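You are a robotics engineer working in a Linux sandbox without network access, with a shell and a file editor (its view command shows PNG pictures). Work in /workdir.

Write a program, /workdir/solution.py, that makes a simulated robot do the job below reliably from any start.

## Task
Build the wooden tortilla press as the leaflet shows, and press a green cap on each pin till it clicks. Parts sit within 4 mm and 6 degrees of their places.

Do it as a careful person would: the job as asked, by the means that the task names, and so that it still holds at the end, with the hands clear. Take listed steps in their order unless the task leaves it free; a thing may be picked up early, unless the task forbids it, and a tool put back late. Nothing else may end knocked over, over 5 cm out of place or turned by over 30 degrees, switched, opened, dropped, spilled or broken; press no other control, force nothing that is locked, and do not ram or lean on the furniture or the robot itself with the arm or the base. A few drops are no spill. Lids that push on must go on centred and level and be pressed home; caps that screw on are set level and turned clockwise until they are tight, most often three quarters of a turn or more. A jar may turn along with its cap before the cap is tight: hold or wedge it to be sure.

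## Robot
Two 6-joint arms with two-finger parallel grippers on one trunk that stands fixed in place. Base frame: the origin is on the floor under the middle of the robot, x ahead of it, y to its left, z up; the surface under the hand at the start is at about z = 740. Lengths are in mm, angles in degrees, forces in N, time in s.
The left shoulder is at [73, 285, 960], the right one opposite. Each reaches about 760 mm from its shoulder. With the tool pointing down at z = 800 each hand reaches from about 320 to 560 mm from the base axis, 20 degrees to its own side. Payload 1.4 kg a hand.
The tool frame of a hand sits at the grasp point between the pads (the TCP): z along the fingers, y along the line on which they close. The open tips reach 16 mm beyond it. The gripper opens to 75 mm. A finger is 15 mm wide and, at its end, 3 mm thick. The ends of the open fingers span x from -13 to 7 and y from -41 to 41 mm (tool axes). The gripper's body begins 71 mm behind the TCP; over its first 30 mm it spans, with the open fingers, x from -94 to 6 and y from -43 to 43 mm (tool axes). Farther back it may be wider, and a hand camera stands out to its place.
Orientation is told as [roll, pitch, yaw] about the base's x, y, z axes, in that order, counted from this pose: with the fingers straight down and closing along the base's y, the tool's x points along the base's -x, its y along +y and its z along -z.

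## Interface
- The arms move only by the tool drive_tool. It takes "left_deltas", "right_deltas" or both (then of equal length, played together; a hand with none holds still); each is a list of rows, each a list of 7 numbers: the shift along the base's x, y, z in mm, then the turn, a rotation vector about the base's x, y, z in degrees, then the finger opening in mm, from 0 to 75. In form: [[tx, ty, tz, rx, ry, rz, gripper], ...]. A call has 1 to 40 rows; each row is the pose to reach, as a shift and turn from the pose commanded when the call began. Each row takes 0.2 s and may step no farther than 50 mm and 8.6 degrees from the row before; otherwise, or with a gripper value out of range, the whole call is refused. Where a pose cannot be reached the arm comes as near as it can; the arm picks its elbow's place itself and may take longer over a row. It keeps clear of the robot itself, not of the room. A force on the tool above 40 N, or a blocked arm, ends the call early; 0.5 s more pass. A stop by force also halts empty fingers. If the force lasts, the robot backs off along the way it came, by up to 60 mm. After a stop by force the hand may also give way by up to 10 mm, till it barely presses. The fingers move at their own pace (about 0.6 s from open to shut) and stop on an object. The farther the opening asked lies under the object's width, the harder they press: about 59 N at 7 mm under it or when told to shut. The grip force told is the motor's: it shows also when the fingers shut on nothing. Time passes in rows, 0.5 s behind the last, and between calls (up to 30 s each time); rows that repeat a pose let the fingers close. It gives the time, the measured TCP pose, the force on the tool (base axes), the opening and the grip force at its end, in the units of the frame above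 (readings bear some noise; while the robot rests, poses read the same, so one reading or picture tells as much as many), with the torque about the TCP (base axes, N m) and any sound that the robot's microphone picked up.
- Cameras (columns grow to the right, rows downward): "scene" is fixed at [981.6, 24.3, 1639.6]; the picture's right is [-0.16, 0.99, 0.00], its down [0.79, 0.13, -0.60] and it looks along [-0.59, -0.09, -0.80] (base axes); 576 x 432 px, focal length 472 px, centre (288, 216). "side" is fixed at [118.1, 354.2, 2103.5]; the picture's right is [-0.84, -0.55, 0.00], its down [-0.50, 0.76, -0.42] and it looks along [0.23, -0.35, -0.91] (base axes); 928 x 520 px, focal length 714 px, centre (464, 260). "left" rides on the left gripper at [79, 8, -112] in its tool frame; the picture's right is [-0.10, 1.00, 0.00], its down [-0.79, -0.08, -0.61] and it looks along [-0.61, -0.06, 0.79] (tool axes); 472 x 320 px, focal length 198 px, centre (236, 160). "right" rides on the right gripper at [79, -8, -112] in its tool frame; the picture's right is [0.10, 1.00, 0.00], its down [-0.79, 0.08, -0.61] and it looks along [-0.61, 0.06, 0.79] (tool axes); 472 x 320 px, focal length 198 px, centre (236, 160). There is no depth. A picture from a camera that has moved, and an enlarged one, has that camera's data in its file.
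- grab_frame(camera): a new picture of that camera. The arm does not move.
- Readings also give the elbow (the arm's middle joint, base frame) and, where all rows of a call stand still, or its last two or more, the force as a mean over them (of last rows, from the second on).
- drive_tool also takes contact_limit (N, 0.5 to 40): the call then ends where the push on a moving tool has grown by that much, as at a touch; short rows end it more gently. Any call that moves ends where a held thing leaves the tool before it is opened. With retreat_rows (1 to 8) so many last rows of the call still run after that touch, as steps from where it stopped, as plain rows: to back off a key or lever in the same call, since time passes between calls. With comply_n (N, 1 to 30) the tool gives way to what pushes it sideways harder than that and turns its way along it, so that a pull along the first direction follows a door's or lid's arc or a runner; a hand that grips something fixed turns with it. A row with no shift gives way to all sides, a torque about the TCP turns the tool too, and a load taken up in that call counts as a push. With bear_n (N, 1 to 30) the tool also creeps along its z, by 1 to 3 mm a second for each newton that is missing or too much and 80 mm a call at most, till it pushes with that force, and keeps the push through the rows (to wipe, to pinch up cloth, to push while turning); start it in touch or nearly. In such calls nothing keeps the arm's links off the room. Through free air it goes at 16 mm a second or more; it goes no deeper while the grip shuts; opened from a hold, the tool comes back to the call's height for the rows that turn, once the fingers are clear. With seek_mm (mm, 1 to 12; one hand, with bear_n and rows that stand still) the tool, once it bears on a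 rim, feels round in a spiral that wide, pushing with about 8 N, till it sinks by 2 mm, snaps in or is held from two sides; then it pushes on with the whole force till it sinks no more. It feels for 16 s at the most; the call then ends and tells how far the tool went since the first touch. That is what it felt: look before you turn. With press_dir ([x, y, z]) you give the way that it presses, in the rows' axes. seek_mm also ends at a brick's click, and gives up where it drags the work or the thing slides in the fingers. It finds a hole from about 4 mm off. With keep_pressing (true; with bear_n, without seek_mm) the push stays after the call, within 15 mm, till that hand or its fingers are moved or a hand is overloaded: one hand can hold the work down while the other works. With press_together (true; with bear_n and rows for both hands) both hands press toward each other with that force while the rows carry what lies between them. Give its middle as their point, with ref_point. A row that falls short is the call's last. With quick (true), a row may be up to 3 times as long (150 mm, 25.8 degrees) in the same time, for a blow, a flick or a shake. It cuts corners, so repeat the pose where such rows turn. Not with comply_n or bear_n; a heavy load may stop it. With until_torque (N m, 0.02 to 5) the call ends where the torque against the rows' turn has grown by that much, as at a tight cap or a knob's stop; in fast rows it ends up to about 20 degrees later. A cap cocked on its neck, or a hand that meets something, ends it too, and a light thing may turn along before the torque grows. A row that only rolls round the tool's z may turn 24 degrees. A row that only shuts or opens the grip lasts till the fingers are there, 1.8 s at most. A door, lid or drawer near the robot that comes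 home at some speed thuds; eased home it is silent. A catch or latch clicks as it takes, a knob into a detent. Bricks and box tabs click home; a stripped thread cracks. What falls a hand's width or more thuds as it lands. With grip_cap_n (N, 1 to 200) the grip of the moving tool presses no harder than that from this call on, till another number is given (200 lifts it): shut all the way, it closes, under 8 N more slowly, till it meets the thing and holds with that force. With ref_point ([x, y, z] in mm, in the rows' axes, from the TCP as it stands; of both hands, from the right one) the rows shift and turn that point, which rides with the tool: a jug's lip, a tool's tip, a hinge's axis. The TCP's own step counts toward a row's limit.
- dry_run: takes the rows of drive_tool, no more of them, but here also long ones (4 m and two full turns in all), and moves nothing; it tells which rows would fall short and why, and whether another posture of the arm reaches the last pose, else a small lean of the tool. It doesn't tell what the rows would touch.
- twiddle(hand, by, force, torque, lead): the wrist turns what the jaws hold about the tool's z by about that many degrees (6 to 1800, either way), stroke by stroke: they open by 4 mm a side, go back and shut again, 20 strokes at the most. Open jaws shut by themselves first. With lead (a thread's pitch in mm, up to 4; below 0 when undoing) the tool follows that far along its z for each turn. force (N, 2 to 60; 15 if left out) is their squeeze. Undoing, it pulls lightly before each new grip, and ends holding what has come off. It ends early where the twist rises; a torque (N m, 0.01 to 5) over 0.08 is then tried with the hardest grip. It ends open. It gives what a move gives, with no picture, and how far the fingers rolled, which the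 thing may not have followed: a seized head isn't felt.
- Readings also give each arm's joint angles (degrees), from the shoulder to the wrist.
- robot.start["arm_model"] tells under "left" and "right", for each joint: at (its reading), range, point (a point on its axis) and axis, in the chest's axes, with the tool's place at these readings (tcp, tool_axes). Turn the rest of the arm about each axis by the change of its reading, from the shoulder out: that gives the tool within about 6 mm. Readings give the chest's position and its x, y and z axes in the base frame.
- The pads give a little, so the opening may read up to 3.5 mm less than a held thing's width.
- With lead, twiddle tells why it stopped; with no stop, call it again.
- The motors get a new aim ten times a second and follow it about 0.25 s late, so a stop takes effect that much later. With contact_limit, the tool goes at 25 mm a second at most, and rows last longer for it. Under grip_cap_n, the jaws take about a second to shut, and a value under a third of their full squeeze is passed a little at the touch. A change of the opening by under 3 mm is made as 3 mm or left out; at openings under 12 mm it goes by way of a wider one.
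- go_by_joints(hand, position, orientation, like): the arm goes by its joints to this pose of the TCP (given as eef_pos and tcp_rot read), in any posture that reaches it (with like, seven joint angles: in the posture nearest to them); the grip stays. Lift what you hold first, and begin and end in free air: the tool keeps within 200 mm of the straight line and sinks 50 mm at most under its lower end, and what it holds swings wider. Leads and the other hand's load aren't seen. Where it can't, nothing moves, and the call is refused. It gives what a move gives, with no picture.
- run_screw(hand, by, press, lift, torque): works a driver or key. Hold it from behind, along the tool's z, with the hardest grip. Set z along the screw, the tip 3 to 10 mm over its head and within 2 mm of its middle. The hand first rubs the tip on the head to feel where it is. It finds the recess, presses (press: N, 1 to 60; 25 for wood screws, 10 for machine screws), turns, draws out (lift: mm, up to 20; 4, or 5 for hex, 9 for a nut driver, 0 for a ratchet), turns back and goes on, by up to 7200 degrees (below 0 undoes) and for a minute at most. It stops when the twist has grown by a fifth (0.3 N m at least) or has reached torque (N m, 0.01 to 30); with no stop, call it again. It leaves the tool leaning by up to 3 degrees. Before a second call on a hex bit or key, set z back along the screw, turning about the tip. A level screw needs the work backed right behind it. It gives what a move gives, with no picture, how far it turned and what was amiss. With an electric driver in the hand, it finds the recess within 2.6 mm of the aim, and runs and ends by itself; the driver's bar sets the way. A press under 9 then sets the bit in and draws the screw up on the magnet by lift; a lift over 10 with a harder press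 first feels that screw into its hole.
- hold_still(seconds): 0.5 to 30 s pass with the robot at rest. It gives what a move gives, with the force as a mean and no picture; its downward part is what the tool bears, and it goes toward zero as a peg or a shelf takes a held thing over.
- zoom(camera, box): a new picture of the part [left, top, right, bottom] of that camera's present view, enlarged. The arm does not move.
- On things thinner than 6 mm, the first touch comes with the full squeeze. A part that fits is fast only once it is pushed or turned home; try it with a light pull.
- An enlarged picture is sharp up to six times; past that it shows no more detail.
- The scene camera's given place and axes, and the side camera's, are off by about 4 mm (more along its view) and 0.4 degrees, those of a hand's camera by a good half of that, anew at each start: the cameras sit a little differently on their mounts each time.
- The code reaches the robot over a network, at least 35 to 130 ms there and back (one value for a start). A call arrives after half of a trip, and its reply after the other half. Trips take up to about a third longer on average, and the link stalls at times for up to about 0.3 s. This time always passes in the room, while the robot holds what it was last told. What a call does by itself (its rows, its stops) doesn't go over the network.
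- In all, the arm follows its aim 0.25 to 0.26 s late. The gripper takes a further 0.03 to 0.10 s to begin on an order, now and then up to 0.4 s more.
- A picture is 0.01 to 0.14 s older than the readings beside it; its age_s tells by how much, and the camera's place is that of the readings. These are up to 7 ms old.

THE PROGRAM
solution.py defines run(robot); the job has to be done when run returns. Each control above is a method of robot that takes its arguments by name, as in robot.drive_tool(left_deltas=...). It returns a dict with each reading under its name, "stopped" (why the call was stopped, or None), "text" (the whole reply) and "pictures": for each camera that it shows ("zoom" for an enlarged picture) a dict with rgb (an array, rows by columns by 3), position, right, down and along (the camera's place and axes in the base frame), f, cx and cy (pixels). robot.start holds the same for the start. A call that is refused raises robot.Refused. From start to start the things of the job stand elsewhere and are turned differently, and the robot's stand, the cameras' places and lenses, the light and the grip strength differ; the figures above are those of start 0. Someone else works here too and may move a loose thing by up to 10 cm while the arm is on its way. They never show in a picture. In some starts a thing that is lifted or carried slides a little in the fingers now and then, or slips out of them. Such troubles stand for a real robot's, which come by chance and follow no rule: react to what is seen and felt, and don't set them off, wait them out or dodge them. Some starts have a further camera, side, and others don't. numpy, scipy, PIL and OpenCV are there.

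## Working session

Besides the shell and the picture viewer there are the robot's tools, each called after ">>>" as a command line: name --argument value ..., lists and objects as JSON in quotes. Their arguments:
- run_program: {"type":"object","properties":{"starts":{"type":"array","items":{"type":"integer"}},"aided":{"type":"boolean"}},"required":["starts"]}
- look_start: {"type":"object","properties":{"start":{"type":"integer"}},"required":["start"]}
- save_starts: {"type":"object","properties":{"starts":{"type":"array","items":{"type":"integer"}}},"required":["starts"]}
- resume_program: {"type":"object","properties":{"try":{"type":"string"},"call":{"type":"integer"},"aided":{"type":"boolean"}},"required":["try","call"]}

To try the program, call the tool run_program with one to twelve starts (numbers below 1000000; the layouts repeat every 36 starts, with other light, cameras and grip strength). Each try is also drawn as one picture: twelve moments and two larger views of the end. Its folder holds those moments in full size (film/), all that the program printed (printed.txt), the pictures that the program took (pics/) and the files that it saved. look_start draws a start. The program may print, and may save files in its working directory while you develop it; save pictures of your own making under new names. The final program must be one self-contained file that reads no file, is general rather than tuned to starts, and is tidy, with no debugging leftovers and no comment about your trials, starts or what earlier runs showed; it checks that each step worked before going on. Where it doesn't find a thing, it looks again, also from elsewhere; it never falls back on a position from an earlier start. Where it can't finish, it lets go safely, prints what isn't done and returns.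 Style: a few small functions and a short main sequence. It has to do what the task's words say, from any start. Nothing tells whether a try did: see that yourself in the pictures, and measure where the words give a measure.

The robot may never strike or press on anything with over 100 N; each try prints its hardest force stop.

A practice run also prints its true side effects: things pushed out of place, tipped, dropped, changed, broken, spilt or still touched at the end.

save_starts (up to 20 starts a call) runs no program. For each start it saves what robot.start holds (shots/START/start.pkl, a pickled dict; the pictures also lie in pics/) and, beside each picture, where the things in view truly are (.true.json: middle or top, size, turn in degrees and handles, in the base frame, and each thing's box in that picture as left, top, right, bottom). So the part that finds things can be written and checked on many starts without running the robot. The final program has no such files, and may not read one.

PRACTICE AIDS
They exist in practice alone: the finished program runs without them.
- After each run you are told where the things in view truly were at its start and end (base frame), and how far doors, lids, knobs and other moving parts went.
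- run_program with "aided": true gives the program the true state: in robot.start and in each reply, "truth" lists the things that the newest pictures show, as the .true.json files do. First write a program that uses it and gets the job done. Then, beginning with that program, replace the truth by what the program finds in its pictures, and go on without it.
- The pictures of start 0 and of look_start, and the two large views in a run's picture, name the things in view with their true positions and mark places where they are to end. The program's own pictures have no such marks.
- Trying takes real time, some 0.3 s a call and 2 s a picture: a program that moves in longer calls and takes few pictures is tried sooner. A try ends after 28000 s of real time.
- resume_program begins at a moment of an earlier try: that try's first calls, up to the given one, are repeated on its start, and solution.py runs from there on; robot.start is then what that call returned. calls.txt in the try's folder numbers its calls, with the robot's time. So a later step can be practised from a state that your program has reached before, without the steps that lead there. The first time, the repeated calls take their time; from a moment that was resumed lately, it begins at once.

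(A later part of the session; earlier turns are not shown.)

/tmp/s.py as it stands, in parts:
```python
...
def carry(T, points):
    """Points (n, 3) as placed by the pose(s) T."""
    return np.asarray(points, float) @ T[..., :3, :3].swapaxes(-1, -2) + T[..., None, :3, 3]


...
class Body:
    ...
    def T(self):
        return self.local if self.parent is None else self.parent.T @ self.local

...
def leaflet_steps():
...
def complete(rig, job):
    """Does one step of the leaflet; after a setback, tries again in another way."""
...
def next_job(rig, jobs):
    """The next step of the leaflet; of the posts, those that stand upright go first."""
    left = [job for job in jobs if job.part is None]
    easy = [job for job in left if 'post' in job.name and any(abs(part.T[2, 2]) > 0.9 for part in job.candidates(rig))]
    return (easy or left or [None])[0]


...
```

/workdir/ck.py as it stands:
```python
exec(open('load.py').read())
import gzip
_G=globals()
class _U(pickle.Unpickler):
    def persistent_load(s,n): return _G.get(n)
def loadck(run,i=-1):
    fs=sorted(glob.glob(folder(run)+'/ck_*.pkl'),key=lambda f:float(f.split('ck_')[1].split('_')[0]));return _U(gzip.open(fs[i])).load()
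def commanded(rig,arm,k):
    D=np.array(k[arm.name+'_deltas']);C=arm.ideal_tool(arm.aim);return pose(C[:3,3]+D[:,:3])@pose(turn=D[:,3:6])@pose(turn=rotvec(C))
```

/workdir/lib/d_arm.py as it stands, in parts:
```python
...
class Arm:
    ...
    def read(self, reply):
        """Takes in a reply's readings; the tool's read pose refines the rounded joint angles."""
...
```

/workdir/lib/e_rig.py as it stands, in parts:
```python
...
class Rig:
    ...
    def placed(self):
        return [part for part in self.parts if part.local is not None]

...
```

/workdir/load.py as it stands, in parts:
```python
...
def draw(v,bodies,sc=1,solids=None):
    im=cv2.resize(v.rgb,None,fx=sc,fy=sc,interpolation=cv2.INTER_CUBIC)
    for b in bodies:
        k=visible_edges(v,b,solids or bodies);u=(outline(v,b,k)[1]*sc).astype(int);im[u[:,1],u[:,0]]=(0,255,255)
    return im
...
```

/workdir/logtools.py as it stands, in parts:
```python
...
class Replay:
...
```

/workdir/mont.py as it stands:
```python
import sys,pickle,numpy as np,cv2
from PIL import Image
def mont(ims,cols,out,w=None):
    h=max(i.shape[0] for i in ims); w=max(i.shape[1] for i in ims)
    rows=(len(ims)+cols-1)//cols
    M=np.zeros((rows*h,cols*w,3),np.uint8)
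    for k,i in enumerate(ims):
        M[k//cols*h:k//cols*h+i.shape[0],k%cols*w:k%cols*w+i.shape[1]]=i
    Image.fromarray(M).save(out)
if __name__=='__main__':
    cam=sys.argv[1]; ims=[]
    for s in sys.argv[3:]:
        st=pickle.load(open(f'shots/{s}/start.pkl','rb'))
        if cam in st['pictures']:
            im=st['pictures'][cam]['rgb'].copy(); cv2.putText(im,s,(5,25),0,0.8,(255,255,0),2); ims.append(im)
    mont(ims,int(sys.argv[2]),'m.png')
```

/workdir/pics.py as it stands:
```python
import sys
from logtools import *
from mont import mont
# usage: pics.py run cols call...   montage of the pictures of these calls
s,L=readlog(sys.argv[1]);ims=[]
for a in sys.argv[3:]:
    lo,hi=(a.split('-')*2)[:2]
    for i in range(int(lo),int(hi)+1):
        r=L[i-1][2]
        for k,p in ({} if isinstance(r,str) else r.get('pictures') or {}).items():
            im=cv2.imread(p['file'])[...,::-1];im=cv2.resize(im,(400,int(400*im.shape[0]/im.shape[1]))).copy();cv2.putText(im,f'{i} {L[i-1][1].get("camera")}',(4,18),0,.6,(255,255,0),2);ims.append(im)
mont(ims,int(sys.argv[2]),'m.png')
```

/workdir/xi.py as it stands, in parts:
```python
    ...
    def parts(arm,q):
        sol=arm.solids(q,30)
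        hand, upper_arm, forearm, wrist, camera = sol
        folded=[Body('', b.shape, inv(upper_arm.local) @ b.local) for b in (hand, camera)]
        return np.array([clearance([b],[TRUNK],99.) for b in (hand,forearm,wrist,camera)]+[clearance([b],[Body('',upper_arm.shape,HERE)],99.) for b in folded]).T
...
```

```bash
cd /workdir && cat t31.py; python3 t31.py 031_start19 150 382 'short' 1 | cut -c1-200 | head -90
```

```text
exec(open('ck.py').read())
run=sys.argv[1];S,L=readlog(run);names=sys.argv[4].split(',');last=None
for i in range(int(sys.argv[2]),int(sys.argv[3]),int(sys.argv[5]) if len(sys.argv)>5 else 1):
    r=L[i-1][2]
    if isinstance(r,str) or not r.get('truth'): continue
    th=r['truth'];th=th['things'] if isinstance(th,dict) else th
    s=' | '.join(f"{t['name'][-5:]} {t['centre']} y{t['yaw']} t{t['tilt']}" for t in th if any(n in t['name'] for n in names))
    if s!=last and s: print(i,s)
    last=s or last
150  post [514.0, 167.0, 793.0] y-90.0 t0 |  post [470.0, 166.0, 817.0] y91.0 t1
154  post [514.0, 167.0, 793.0] y-90.0 t0 |  post [470.0, 166.0, 818.0] y90.0 t1
155  post [514.0, 167.0, 793.0] y-90.0 t0 |  post [470.0, 167.0, 815.0] y90.0 t1
156  post [514.0, 167.0, 793.0] y-90.0 t0 |  post [470.0, 167.0, 815.0] y90.0 t2
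157  post [514.0, 167.0, 793.0] y-90.0 t0 |  post [469.0, 166.0, 813.0] y91.0 t2
161  post [514.0, 167.0, 793.0] y-90.0 t0 |  post [469.0, 167.0, 813.0] y91.0 t2
162  post [514.0, 167.0, 793.0] y-90.0 t0 |  post [469.0, 167.0, 818.0] y90.0 t2
163  post [514.0, 167.0, 793.0] y-90.0 t0 |  post [468.0, 168.0, 818.0] y92.0 t1
164  post [514.0, 167.0, 793.0] y-90.0 t0 |  post [468.0, 169.0, 817.0] y91.0 t1
165  post [514.0, 167.0, 793.0] y-90.0 t0 |  post [468.0, 169.0, 820.0] y91.0 t1
166  post [514.0, 167.0, 793.0] y-90.0 t0 |  post [467.0, 169.0, 820.0] y91.0 t1
167  post [514.0, 167.0, 793.0] y-90.0 t0 |  post [467.0, 168.0, 820.0] y91.0 t1
168  post [514.0, 167.0, 793.0] y-90.0 t0 |  post [467.0, 169.0, 820.0] y91.0 t1
169  post [514.0, 167.0, 793.0] y-90.0 t0 |  post [466.0, 167.0, 818.0] y90.0 t1
170  post [514.0, 167.0, 793.0] y-90.0 t0 |  post [465.0, 167.0, 818.0] y91.0 t0
171  post [514.0, 167.0, 793.0] y-90.0 t0 |  post [466.0, 167.0, 818.0] y91.0 t0
172  post [514.0, 167.0, 793.0] y-90.0 t0 |  post [467.0, 167.0, 818.0] y91.0 t1
173  post [514.0, 167.0, 793.0] y-90.0 t0 |  post [467.0, 166.0, 818.0] y91.0 t0
175  post [514.0, 167.0, 793.0] y-90.0 t0 |  post [467.0, 167.0, 817.0] y91.0 t0
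176  post [514.0, 167.0, 793.0] y-90.0 t0 |  post [467.0, 167.0, 818.0] y91.0 t1
177  post [514.0, 167.0, 793.0] y-90.0 t0 |  post [470.0, 166.0, 820.0] y90.0 t2
178  post [514.0, 167.0, 793.0] y-90.0 t0 |  post [470.0, 166.0, 819.0] y90.0 t2
179  post [514.0, 167.0, 793.0] y-90.0 t0 |  post [469.0, 166.0, 819.0] y91.0 t2
180  post [514.0, 167.0, 793.0] y-90.0 t0 |  post [469.0, 165.0, 819.0] y91.0 t2
181  post [514.0, 167.0, 793.0] y-90.0 t0 |  post [469.0, 166.0, 818.0] y91.0 t2
182  post [514.0, 167.0, 793.0] y-90.0 t0 |  post [470.0, 167.0, 819.0] y90.0 t3
183  post [514.0, 167.0, 793.0] y-90.0 t0 |  post [469.0, 167.0, 818.0] y91.0 t2
184  post [514.0, 167.0, 793.0] y-90.0 t0 |  post [469.0, 167.0, 818.0] y90.0 t3
185  post [514.0, 167.0, 793.0] y-90.0 t0 |  post [470.0, 166.0, 818.0] y91.0 t2
186  post [514.0, 167.0, 793.0] y-90.0 t0 |  post [470.0, 167.0, 819.0] y91.0 t2
188  post [514.0, 167.0, 793.0] y-90.0 t0 |  post [471.0, 169.0, 817.0] y91.0 t2
189  post [514.0, 167.0, 793.0] y-90.0 t0 |  post [471.0, 166.0, 814.0] y91.0 t1
193  post [514.0, 167.0, 793.0] y-90.0 t0 |  post [469.0, 167.0, 816.0] y90.0 t1
194  post [514.0, 167.0, 793.0] y-90.0 t0 |  post [470.0, 168.0, 817.0] y90.0 t1
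195  post [514.0, 167.0, 793.0] y-90.0 t0 |  post [470.0, 167.0, 814.0] y90.0 t1
199  post [514.0, 167.0, 793.0] y-90.0 t0 |  post [469.0, 166.0, 816.0] y91.0 t1
202  post [514.0, 167.0, 793.0] y-90.0 t0 |  post [469.0, 167.0, 816.0] y91.0 t1
203  post [514.0, 167.0, 793.0] y-90.0 t0 |  post [468.0, 166.0, 816.0] y91.0 t2
204  post [514.0, 167.0, 793.0] y-90.0 t0 |  post [468.0, 167.0, 816.0] y91.0 t1
206  post [514.0, 167.0, 793.0] y-90.0 t0 |  post [468.0, 167.0, 816.0] y90.0 t1
207  post [514.0, 167.0, 793.0] y-90.0 t0 |  post [469.0, 167.0, 816.0] y90.0 t1
211  post [514.0, 167.0, 793.0] y-90.0 t0 |  post [469.0, 166.0, 816.0] y91.0 t1
213  post [514.0, 167.0, 793.0] y-90.0 t0 |  post [468.0, 166.0, 816.0] y91.0 t1
216  post [514.0, 167.0, 793.0] y-90.0 t0 |  post [468.0, 166.0, 817.0] y91.0 t1
218  post [514.0, 167.0, 793.0] y-90.0 t0 |  post [468.0, 168.0, 816.0] y91.0 t1
219  post [514.0, 167.0, 793.0] y-90.0 t0 |  post [468.0, 169.0, 817.0] y91.0 t1
224  post [514.0, 167.0, 793.0] y-90.0 t0 |  post [470.0, 167.0, 817.0] y90.0 t1
225  post [514.0, 167.0, 793.0] y-90.0 t0 |  post [471.0, 168.0, 816.0] y90.0 t1
226  post [514.0, 167.0, 793.0] y-90.0 t0 |  post [470.0, 167.0, 815.0] y90.0 t1
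230  post [514.0, 167.0, 793.0] y-90.0 t0 |  post [470.0, 167.0, 815.0] y91.0 t1
231  post [514.0, 167.0, 793.0] y-90.0 t0 |  post [469.0, 166.0, 816.0] y90.0 t2
233  post [514.0, 167.0, 793.0] y-90.0 t0 |  post [469.0, 166.0, 816.0] y91.0 t2
237  post [514.0, 167.0, 793.0] y-90.0 t0 |  post [469.0, 166.0, 814.0] y89.0 t2
238  post [514.0, 167.0, 793.0] y-90.0 t0 |  post [469.0, 167.0, 813.0] y90.0 t2
242  post [514.0, 167.0, 793.0] y-90.0 t0 |  post [469.0, 167.0, 814.0] y91.0 t1
243  post [514.0, 167.0, 793.0] y-90.0 t0 |  post [467.0, 166.0, 818.0] y91.0 t0
244  post [514.0, 167.0, 793.0] y-90.0 t0 |  post [467.0, 167.0, 818.0] y91.0 t1
245  post [514.0, 167.0, 793.0] y-90.0 t0 |  post [467.0, 167.0, 818.0] y90.0 t1
249  post [514.0, 167.0, 793.0] y-90.0 t0 |  post [470.0, 166.0, 813.0] y91.0 t1
250  post [514.0, 167.0, 793.0] y-90.0 t0 |  post [471.0, 166.0, 802.0] y90.0 t2
251  post [514.0, 167.0, 793.0] y-90.0 t0 |  post [471.0, 166.0, 796.0] y90.0 t1
252  post [514.0, 167.0, 793.0] y-90.0 t0 |  post [471.0, 167.0, 794.0] y90.0 t1
258  post [514.0, 167.0, 793.0] y-90.0 t0 |  post [470.0, 167.0, 796.0] y90.0 t0
259  post [514.0, 167.0, 793.0] y-90.0 t0 |  post [469.0, 167.0, 799.0] y90.0 t1
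260  post [514.0, 167.0, 793.0] y-90.0 t0 |  post [470.0, 167.0, 799.0] y89.0 t1
263  post [514.0, 167.0, 793.0] y-90.0 t0 |  post [470.0, 167.0, 800.0] y89.0 t1
264  post [514.0, 167.0, 793.0] y-90.0 t0 |  post [470.0, 167.0, 799.0] y89.0 t1
265  post [513.0, 167.0, 793.0] y-90.0 t0 |  post [469.0, 166.0, 794.0] y90.0 t1
266  post [513.0, 167.0, 793.0] y-90.0 t0 |  post [469.0, 167.0, 794.0] y90.0 t1
267  post [513.0, 167.0, 793.0] y-90.0 t0 |  post [469.0, 166.0, 794.0] y90.0 t1
275  post [513.0, 167.0, 793.0] y-90.0 t0 |  post [468.0, 166.0, 794.0] y90.0 t1
276  post [513.0, 167.0, 793.0] y-90.0 t0 |  post [468.0, 167.0, 794.0] y90.0 t1
277  post [513.0, 167.0, 793.0] y-90.0 t0 |  post [468.0, 167.0, 795.0] y90.0 t2
278  post [513.0, 167.0, 793.0] y-90.0 t0 |  post [468.0, 167.0, 794.0] y90.0 t2
280  post [513.0, 167.0, 793.0] y-90.0 t0 |  post [467.0, 166.0, 822.0] y90.0 t1
282  post [513.0, 167.0, 793.0] y-90.0 t0 |  post [467.0, 165.0, 822.0] y90.0 t1
284  post [513.0, 167.0, 793.0] y-90.0 t0 |  post [466.0, 165.0, 819.0] y91.0 t1
288  post [513.0, 167.0, 793.0] y-90.0 t0 |  post [468.0, 168.0, 820.0] y91.0 t2
293  post [513.0, 167.0, 793.0] y-90.0 t0 |  post [466.0, 168.0, 818.0] y91.0 t1
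301  post [513.0, 167.0, 793.0] y-90.0 t0 |  post [467.0, 169.0, 817.0] y91.0 t1
306  post [513.0, 167.0, 793.0] y-90.0 t0 |  post [467.0, 168.0, 817.0] y91.0 t1
307  post [513.0, 167.0, 793.0] y-90.0 t0 |  post [467.0, 168.0, 817.0] y90.0 t1
312  post [513.0, 167.0, 793.0] y-90.0 t0 |  post [467.0, 167.0, 817.0] y91.0 t1
313  post [513.0, 167.0, 793.0] y-90.0 t0 |  post [468.0, 167.0, 815.0] y90.0 t1
318  post [513.0, 167.0, 793.0] y-90.0 t0 |  post [468.0, 166.0, 815.0] y90.0 t1
319  post [513.0, 167.0, 793.0] y-90.0 t0 |  post [468.0, 167.0, 815.0] y90.0 t1
325  post [513.0, 167.0, 793.0] y-90.0 t0 |  post [468.0, 166.0, 815.0] y91.0 t1
329  post [513.0, 167.0, 793.0] y-90.0 t0 |  post [468.0, 166.0, 816.0] y91.0 t2
331  post [513.0, 167.0, 793.0] y-90.0 t0 |  post [468.0, 167.0, 813.0] y91.0 t1
332  post [513.0, 167.0, 793.0] y-90.0 t0 |  post [468.0, 167.0, 815.0] y90.0 t0
```

```bash
cd /workdir && python3 pics.py 031_start19 3 145 146 147 148 150 151 152; cat ck.py; cat lib/c_vision.py
```

```text
exec(open('load.py').read())
import gzip
_G=globals()
class _U(pickle.Unpickler):
    def persistent_load(s,n): return _G.get(n)
def loadck(run,i=-1):
    fs=sorted(glob.glob(folder(run)+'/ck_*.pkl'),key=lambda f:float(f.split('ck_')[1].split('_')[0]));return _U(gzip.open(fs[i])).load()
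def commanded(rig,arm,k):
    D=np.array(k[arm.name+'_deltas']);C=arm.ideal_tool(arm.aim);return pose(C[:3,3]+D[:,:3])@pose(turn=D[:,3:6])@pose(turn=rotvec(C))
# ---------------------------------------------------------------- measuring in pictures

class Body:
    """A thing or a camera with its pose and that pose's covariance; a held thing rides on a hand's camera."""

    def __init__(self, name, shape=None, local=None, cov=None):
        self.name, self.shape, self.local, self.cov, self.parent = name, shape, local, cov, None

    @property
    def T(self):
        return self.local if self.parent is None else self.parent.T @ self.local

    def attach(self, parent):
        T = self.T
        self.parent, self.local = parent, T if parent is None else inv(parent.T) @ T


class View:
    """A picture, with the camera that took it and the solids that hid things from it then."""

    def __init__(self, picture, camera, blockers=()):
        self.camera, self.blockers, self.rgb = camera, list(blockers), picture['rgb']
        self.f, self.centre = picture['f'], np.array([picture['cx'], picture['cy']])
        self.size = np.array(self.rgb.shape[1::-1])
        self.image = cv2.GaussianBlur(self.rgb.astype(np.float32), (0, 0), 0.7)

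    def project(self, points):
        x, y, z = (inv(self.camera.T)[:3, :3] @ points.T).astype(np.float32) + np.float32(inv(self.camera.T)[:3, 3:])
        depth = np.maximum(z, 1)
        return np.array([self.f * x / depth + self.centre[0], self.f * y / depth + self.centre[1]]).T, depth

    def holds(self, pixels, depth, border=5):
        (u, v), (width, height) = pixels.T, self.size - border
        return (u > border) & (v > border) & (u < width) & (v < height) & (depth > 20)


def first_hit(eye, points, bodies, shrink=0.0):
    """For each ray from the eye, at which share of the way to its point it first meets one of the bodies."""
    share, ways = np.full(len(points), np.inf), unit(points - eye)
    for body in bodies:
        T = inv(body.T)
        start = T[:3, :3] @ eye + T[:3, 3]
        towards = (body.shape.middle - start) @ T[:3, :3]
        rays = np.flatnonzero((ways @ towards) ** 2 > towards @ towards - body.shape.half @ body.shape.half)
        if len(rays):
            slowness = 1 / (T[:3, :3] @ (points[rays] - eye).T + 1e-9)
            boxes = body.shape.boxes + np.array([[shrink], [-shrink]]) - start
            a, b = (boxes[:, k].T[..., None] * slowness[:, None] for k in (0, 1))
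            near, far = functools.reduce(np.maximum, np.minimum(a, b)), functools.reduce(np.minimum, np.maximum(a, b))
            share[rays] = np.minimum(share[rays], np.where((near < far) & (near > 0), near, np.inf).min(0))
    return share


def outline(view, body, chosen=slice(None)):
    """Where the body's rounded edges show: world points, pixels, depths, normals in the picture, blur in mm."""
    shape, T, camera = body.shape, body.T, view.camera.T
    points = carry(T, shape.points[chosen])
    along, outward = shape.along[chosen] @ T[:3, :3].T, shape.outward[chosen] @ T[:3, :3].T
    across = np.cross(along, unit(points - camera[:3, 3]))
    slant = norm(across, axis=1)
    across = unit(across)
    facing = np.sum(outward * np.cross(along, across), 1)
    crease = facing > shape.opening[chosen] + 1e-6
    side = np.where(np.sum(across * outward, 1, keepdims=True) < 0, -across, across)
    points = points + np.where(crease[:, None], outward, side) * shape.radius[chosen, None]
    shows = (facing >= -shape.opening[chosen]) & (slant > 0.2)
    return points, *view.project(points), unit(across @ camera[:3, :2]), crease * shape.radius[chosen] / 2, shows


def visible_edges(view, body, solids, spacing=5):
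    """Numbers of the body's edge points that the view shows, a few pixels apart."""
    points, pixels, depth, _, _, shows = outline(view, body)
    chosen = np.flatnonzero(shows & view.holds(pixels, depth))
    cell = (pixels[chosen] // spacing).astype(int) @ (1, 1000) + body.shape.edge[chosen] * 1000000
    chosen = chosen[np.unique(cell, return_index=True)[1]]
    return chosen[first_hit(view.camera.T[:3, 3], points[chosen], solids + view.blockers, 0.7) > 1]


def edge_peaks(view, pixels, normals, reach, most=6):
    """Offsets and strengths of the clearest changes of colour across each expected edge."""
    offsets = np.arange(-reach - 1, reach + 1.1, 0.5)
    line = pixels[:, None] + offsets[:, None] * normals[:, None] - 0.5
    beside = (normals[:, ::-1] * (-1.5, 1.5))[:, None]
    colours = sum(cv2.remap(view.image, np.float32(line + k * beside), None, cv2.INTER_LINEAR,
                            borderMode=cv2.BORDER_REPLICATE) for k in (-1, 0, 1)) / 3
    change = (colours[:, 2:] - colours[:, :-2]) / (cv2.blur(colours, (13, 1))[:, 1:-1] + 12)
    grey = change.mean(-1)
    strength = np.sqrt(grey ** 2 + 3 * ((change - grey[..., None]) ** 2).sum(-1))
    before, here, after = strength[:, :-2], strength[:, 1:-1], strength[:, 2:]
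    peak = np.where((here > before) & (here >= after) & (here > 0.025), here, 0)
    where = offsets[2:-2] + np.clip((before - after) / np.minimum(before - 2 * here + after, -1e-9), -2, 2) / 4
    best = np.argsort(-peak, 1)[:, :most]
    peak = np.take_along_axis(peak, best, 1)
    return np.take_along_axis(where, best, 1), peak / (peak + 0.12)


def measure(view, body, solids, free, prior, doubt):
    """The body's edge points in a view: how they move with the free poses, and where edges lie near them."""
    chosen = visible_edges(view, body, solids)
    if not len(chosen):
        return None
    points, pixels, depth, normals, blur, _ = outline(view, body, chosen)
    pull = np.c_[normals, -np.sum((pixels - view.centre) * normals, 1) / view.f] * (view.f / depth)[:, None]
    pull = pull @ view.camera.T[:3, :3].T
    slopes = np.zeros((len(chosen), len(free), 6))
    for mover, sign in ((body, 1), (body.parent, 1), (view.camera, -1)):
        if mover in free:
            R, origin = mover.T[:3, :3], mover.T[:3, 3]
            slopes[:, free.index(mover)] += sign * np.c_[pull @ R, np.cross(points - origin, pull) @ R * RAD]
    slopes = slopes.reshape(len(chosen), -1)
    noise = np.hypot(0.6, (0.15 + blur) * view.f / depth)
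    width = np.sqrt(np.sum(slopes @ prior * slopes, 1))
    offsets, strengths = edge_peaks(view, pixels, normals, int(np.clip(2.5 * np.median(np.hypot(noise, doubt * width)) + 1, 3, 40)))
    edge = body.shape.edge[chosen]
    weight = 1 / (1 + np.bincount(edge)[edge] / 6)
    return slopes, offsets, strengths, noise, width, weight


def fit(views, bodies, free, solids=None, doubts=(1, 0.3, 0.05)):
    """Adjusts the free poses till the bodies' edges lie on those in the views.

    Returns, for each view and body, how well each edge point agrees with the picture.
    """
    prior, starts = block_diag(*[b.cov for b in free]), [b.local for b in free]
    state = np.zeros(len(prior))
    for doubt in doubts:
        found = {(v, b): m for v in views for b in bodies
                 if (m := measure(v, b, solids or bodies, free, prior, doubt))}
        if not found:
            return {}
        slopes, offsets, strengths, noise, width, weight = map(np.concatenate, zip(*found.values()))
        step = np.zeros(len(prior))
        for share in np.linspace(doubt, doubt * 0.3, 8):
            sigma = np.hypot(noise, share * width)
            votes = strengths * np.exp(-0.5 * ((offsets - (slopes @ step)[:, None]) / sigma[:, None]) ** 2)
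            votes /= votes.sum(1, keepdims=True) + 0.08
            agreed = votes.sum(1)
            trust = weight / np.hypot(noise, share * width / 3) ** 2
            information = (slopes.T * (agreed * trust)) @ slopes + inv(prior)
            step = np.linalg.solve(information, slopes.T @ (trust * (votes * offsets).sum(1)) - inv(prior) @ state)
        state += step
        for body, start, change in zip(free, starts, state.reshape(-1, 6)):
            body.local = nudge(start, change)
    for k, body in enumerate(free):
        body.cov = inv(information)[6 * k:6 * k + 6, 6 * k:6 * k + 6]
    pieces = np.split(agreed, np.cumsum([len(m[0]) for m in found.values()])[:-1])
    return dict(zip(found, pieces))


def agreement(found, body):
    """The share of the body's expected edges that the pictures bear out, and their number."""
    agreed = np.concatenate([[]] + [piece for key, piece in found.items() if key[1] is body])
    return agreed.sum() / (len(agreed) + 1e-3), len(agreed)


# ---------------------------------------------------------------- searching in pictures

def edge_maps(view, normals, blur, mask=1):
    """For each direction across an edge, how clearly such an edge passes near each pixel."""
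    logs = np.log(view.image + 12)
    grey = logs.mean(-1, keepdims=True)
    logs = np.dstack([grey, (logs - grey) * 1.7])
    dx, dy = cv2.Sobel(logs, -1, 1, 0) / 4, cv2.Sobel(logs, -1, 0, 1) / 4
    xx, xy, yy = (np.einsum('ijk,ijk->ij', a, b) * mask for a, b in ((dx, dx), (dx, dy), (dy, dy)))
    maps = []
    for u, v in normals:
        lead = np.maximum((xx - yy) * (u * u - v * v) + 4 * xy * u * v, 0) / (u * u + v * v + 1e-6) / np.sqrt(xx + yy + 1e-6)
        clear = cv2.dilate(np.float32(lead / (lead + 0.1)), np.ones((2 * int(blur - 0.3) + 1,) * 2))
        maps.append(cv2.GaussianBlur(clear, (0, 0), 0.7 * blur))
    return maps


def swivel(view, bodies):
    """Turns the view's camera, within its doubt, to where the bodies' edges agree best with the picture."""
    found = [outline(view, body, visible_edges(view, body, bodies, 12)) for body in bodies]
    points, normals = (np.vstack([f[k] for f in found]) for k in (0, 3))
    if len(points) < 20:
        return
    local = carry(inv(view.camera.T), points)
    span = 2.5 * np.sqrt(np.diag(view.camera.cov)[3:] + np.diag(view.camera.cov)[:3].max() / (np.median(local[:, 2]) * RAD) ** 2)
    pitch = 2.5 / view.f / RAD
    turns = grid(*(np.arange(-np.ceil(s / p), np.ceil(s / p) + 1) * p for s, p in zip(span, (pitch, pitch, 2.5 * pitch))))
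    seen = np.float32(local) @ np.float32(pose(turn=turns)[:, :3, :3])
    pixels = np.clip(view.f * seen[..., :2] / seen[..., 2:] + view.centre, 0, view.size - 1).astype(int)
    direction = np.round(np.arctan2(normals[:, 1], normals[:, 0]) * 8 / np.pi).astype(int) % 8
    scores = np.array(edge_maps(view, spin(Z, np.arange(8) * 22.5)[:, :2, 0], 2))[direction, pixels[..., 1], pixels[..., 0]].mean(1)
    view.camera.local = view.camera.local @ pose(turn=turns[scores.argmax()])
```

View /workdir/m.png

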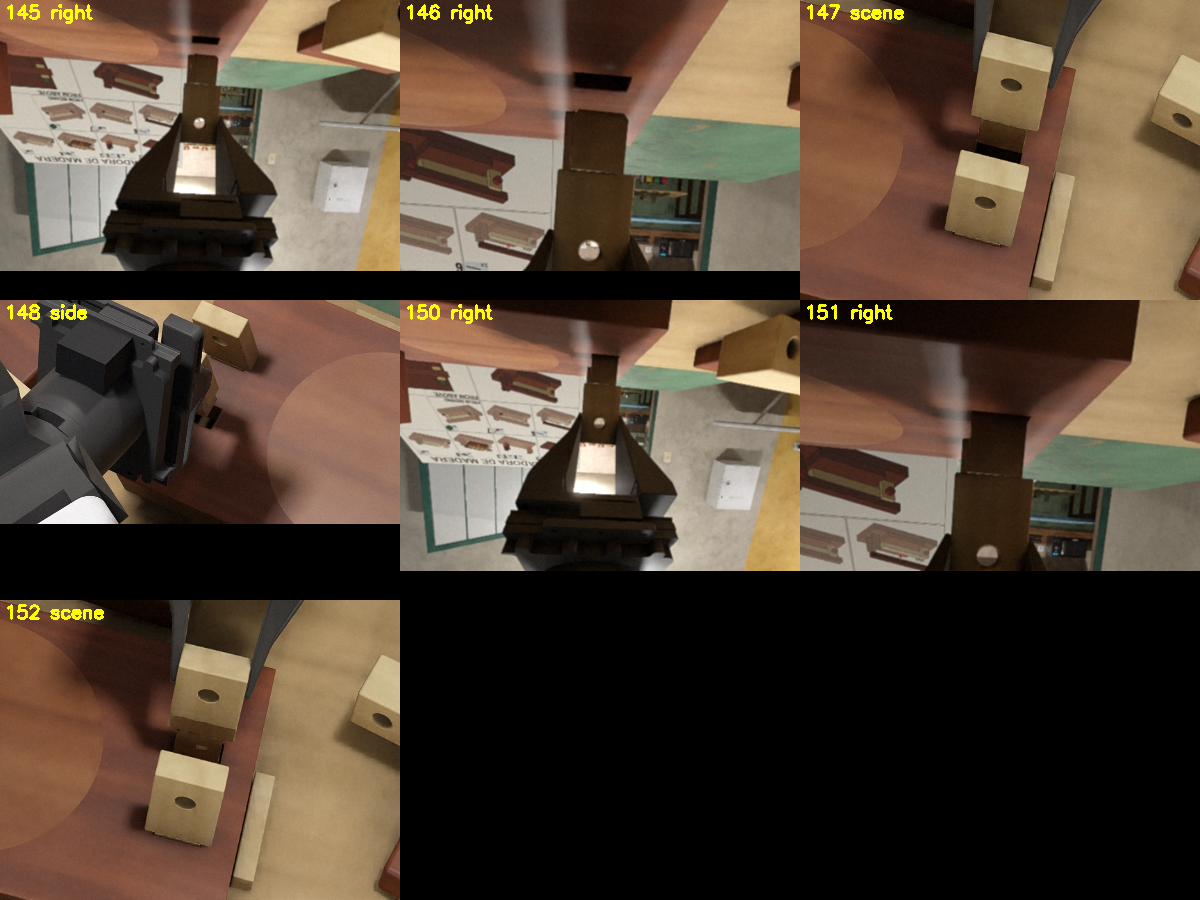

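```bash
cd /workdir && cat load.py; grep -l "Replay" t*.py; cat t44.py | head -60
```

```text
import sys,pickle,glob,json,time,os
for f in sorted(glob.glob('lib/[a-y]*.py'),key=lambda f:f.replace('b2_','c2_').replace('c_','c1_')): exec(compile(open(f).read(),f,'exec'))
from mont import mont
from logtools import *
np.set_printoptions(precision=2,suppress=True,linewidth=200)
def things(n):
    T={}
    for f in glob.glob(f'shots/{n%36}/pics/*.true.json'):
        for t in json.load(open(f))['things']: T[(t['name'],tuple(t.get('centre',t.get('top',[]))))]=t
    return list(T.values())
def draw(v,bodies,sc=1,solids=None):
    im=cv2.resize(v.rgb,None,fx=sc,fy=sc,interpolation=cv2.INTER_CUBIC)
    for b in bodies:
        k=visible_edges(v,b,solids or bodies);u=(outline(v,b,k)[1]*sc).astype(int);im[u[:,1],u[:,0]]=(0,255,255)
    return im
class Stub:
    def __init__(s,n): s.start=pickle.load(open(f'shots/{n}/start.pkl','rb'))
def cached(run):
    rig,views=pickle.load(open(f'cache/{run}.pkl','rb'))
    for v in views: v.image=cv2.GaussianBlur(v.rgb.astype(np.float32),(0,0),.7)
    n=int(run.split('start')[1]);th=things(n);bed=np.array([t['centre'] for t in th if t['name']=='press bed'][0])-(0,0,14)
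    for t in th: t['p']=carry(rig.stage.T,[np.array(t.get('centre',(0,0,0)))-bed])[0]
    return rig,views,th
RUNS=sorted(os.path.basename(f)[:-4] for f in glob.glob('cache/0*.pkl'))
def note(*a): print(*[round(float(x),2) if isinstance(x,(float,np.floating)) else x for x in a])
s=open('t40.py').read();exec(s[:s.index('def skin')])
for camboxes in ([((-14, -14, -126), (78, 14, -108)), ((76, -20, -130), (105, 20, -100))],[((-14, -14, -126), (78, 14, -108)), ((74, -21, -134), (99, 21, -104))],[((-14, -14, -126), (78, 14, -108)), ((74, -20, -135), (99, 20, -108))]):
  LINK_SHAPES[6]=Shape(camboxes)
  plate=Body('',Shape([((-95,-440,798),(157,440,855))],pitch=999),HERE);sh=Body('',Shape([((20,y-40,855),(100,y+40,1000)) for y in(-300,300)],pitch=999),HERE)
  def table(Q):
    hand,up,fore,wrist,cam=a.solids(Q,75);C={}
    for n,b in dict(hand=hand,fore=fore,wrist=wrist,cam=cam).items():
        C[n+'-plate']=clearance([b],[plate],99.);C[n+'-sh']=clearance([b],[sh],99.)
        if n in('hand','cam'): C[n+'-upper']=clearance([Body('',b.shape,inv(up.local)@b.local)],[Body('',up.shape,HERE)],99.)
    return C
  CB,CF=table(QB),table(QF);M=np.array(list(CB.values()));MF=np.array(list(CF.values()))
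  for j,n in enumerate(CB):
    s=M.argmin(0)==j;f=MF.argmin(0)==j
    if s.any() or f.any(): print(n,s.sum(),np.percentile(M[j,s],[0,10,50,90,98,100]) if s.any() else '',f.sum(),np.percentile(MF[j,f],[0,10]) if f.any() else '')
  print()
```

```bash
cd /workdir && cat > t49.py <<'E'
# replay from a checkpoint with overlays:  t49.py run ck_index upto show_calls
exec(open('ck.py').read())
run=sys.argv[1];rig=loadck(run,int(sys.argv[2]));R=rig.robot=Replay(run,int(sys.argv[3]));R.i=rig.calls
show=[int(x) for x in sys.argv[4].split(',')];ims=[]
for a in rig.arms: a.adrift=False
_note=note
def note(*a): _note(R.i,*a)
_obs=observe
def observe(rig,views,parts=()):
    f=_obs(rig,views,parts)
    th=R.L[R.i-1][2].get('truth');th=th['things'] if isinstance(th,dict) else th
    if parts and th:
        p=parts[0];t=min((t for t in th if 'centre' in t),key=lambda t:norm(t['centre']-p.T[:3,3]));bed=[t for t in th if t['name']=='press bed']
        if bed: print('   est',carry(inv(rig.stage.T),[p.T[:3,3]])[0],'true',np.array(t['centre'])-bed[0]['centre']+(0,0,14),[round(float(x.mean()),2) for k,x in f.items()])
    if R.i in show: ims.extend(draw(v,[rig.stage,*parts],2,[rig.stage]+rig.placed()) for v in views)
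    return f
jobs=leaflet_steps()
for j,o in zip(jobs,rig.jobs): j.part=o.part
try: complete(rig,next_job(rig,jobs))
except EndOfLog as e: print(e)
if ims: cv2.imwrite('m.png',np.vstack([np.hstack([cv2.resize(i,(700,480),interpolation=cv2.INTER_AREA) for i in (ims+[ims[0]*0])[k:k+2]]) for k in range(0,len(ims),2)])[...,::-1])
E
python3 t49.py 031_start19 1 170 148,152
```

```text
130 JOB short post (-21.8, 112, 41.5) 0
130 plan short post 4.61 0 [(0, 1, 250), (2, 1, 250)] 2
   est [ -50.06 -397.22   37.98] true [ -50. -397.   37.] [0.77, 0.79, 0.83, 0.84, 0.9, 0.85, 0.9, 0.78]
136   confirm short post 0.82 474 [ 0.01 -0.08 -0.12 -0.43 -0.61  0.69] [0.13 0.08 0.14 0.09 0.13 0.29]
138   arrive [ 0.32 -0.3   0.41  0.06  0.   -0.13]
139   width 31.4
   est [ -48.91 -397.25   85.72] true [ -49. -397.   85.] [0.83, 0.84, 0.84, 0.79, 0.89, 0.8]
143   confirm short post 0.81 333 [-1.11 -0.58  1.84  0.62  0.15  0.38] [0.25 0.06 0.07 0.13 0.17 0.36]
143 plan short post 3.21 0 [(0, 1, 376), (2, 1, 376)] 2
   est [-20.14 111.96  78.78] true [-20. 112.  77.] [0.77, 0.69, 0.79, 0.75, 0.86, 0.87, 0.84, 0.68]
148   confirm short post 0.79 364 [ 1.87 -0.36 -1.56 -0.16 -1.81 -0.63] [0.23 0.05 0.08 0.09 0.15 0.34]
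   est [-22.31 111.46  66.18] true [-22. 111.  65.] [0.78, 0.62, 0.82, 0.77, 0.85, 0.87]
152   confirm short post 0.78 301 [-0.28 -0.02  0.13 -0.12 -0.67 -0.23] [0.21 0.05 0.11 0.09 0.16 0.29]
154   lined up [ 0.23  0.07 26.38  0.01 -0.3  -0.25] [ 0. -0.  0.]
155     step [-0.67 -0.13 23.04 -0.11 -0.25 -0.38]
156     step [-0.99  0.07 22.64 -0.41 -0.19 -0.83]
   est [-21.7  111.76  63.12] true [-23. 111.  61.] [0.78, 0.6, 0.8, 0.82, 0.86, 0.87]
160   confirm short post 0.79 259 [-1.06 -0.06  0.71  0.01  1.14  0.01] [0.33 0.05 0.14 0.1  0.52 0.29]
163   lined up [-0.42  0.   26.13  0.26  0.53  0.9 ] [-0.16  0.02  0.  ]
164     step [-0.13 -1.35 24.81 -0.55  0.52  0.38]
   est [-21.71 113.77  70.96] true [-25. 114.  68.] [0.73, 0.65, 0.8, 0.69, 0.86, 0.86]
168   confirm short post 0.76 296 [-0.53 -0.04  1.14 -0.08  2.49 -0.01] [0.21 0.05 0.1  0.09 0.17 0.29]
170
```

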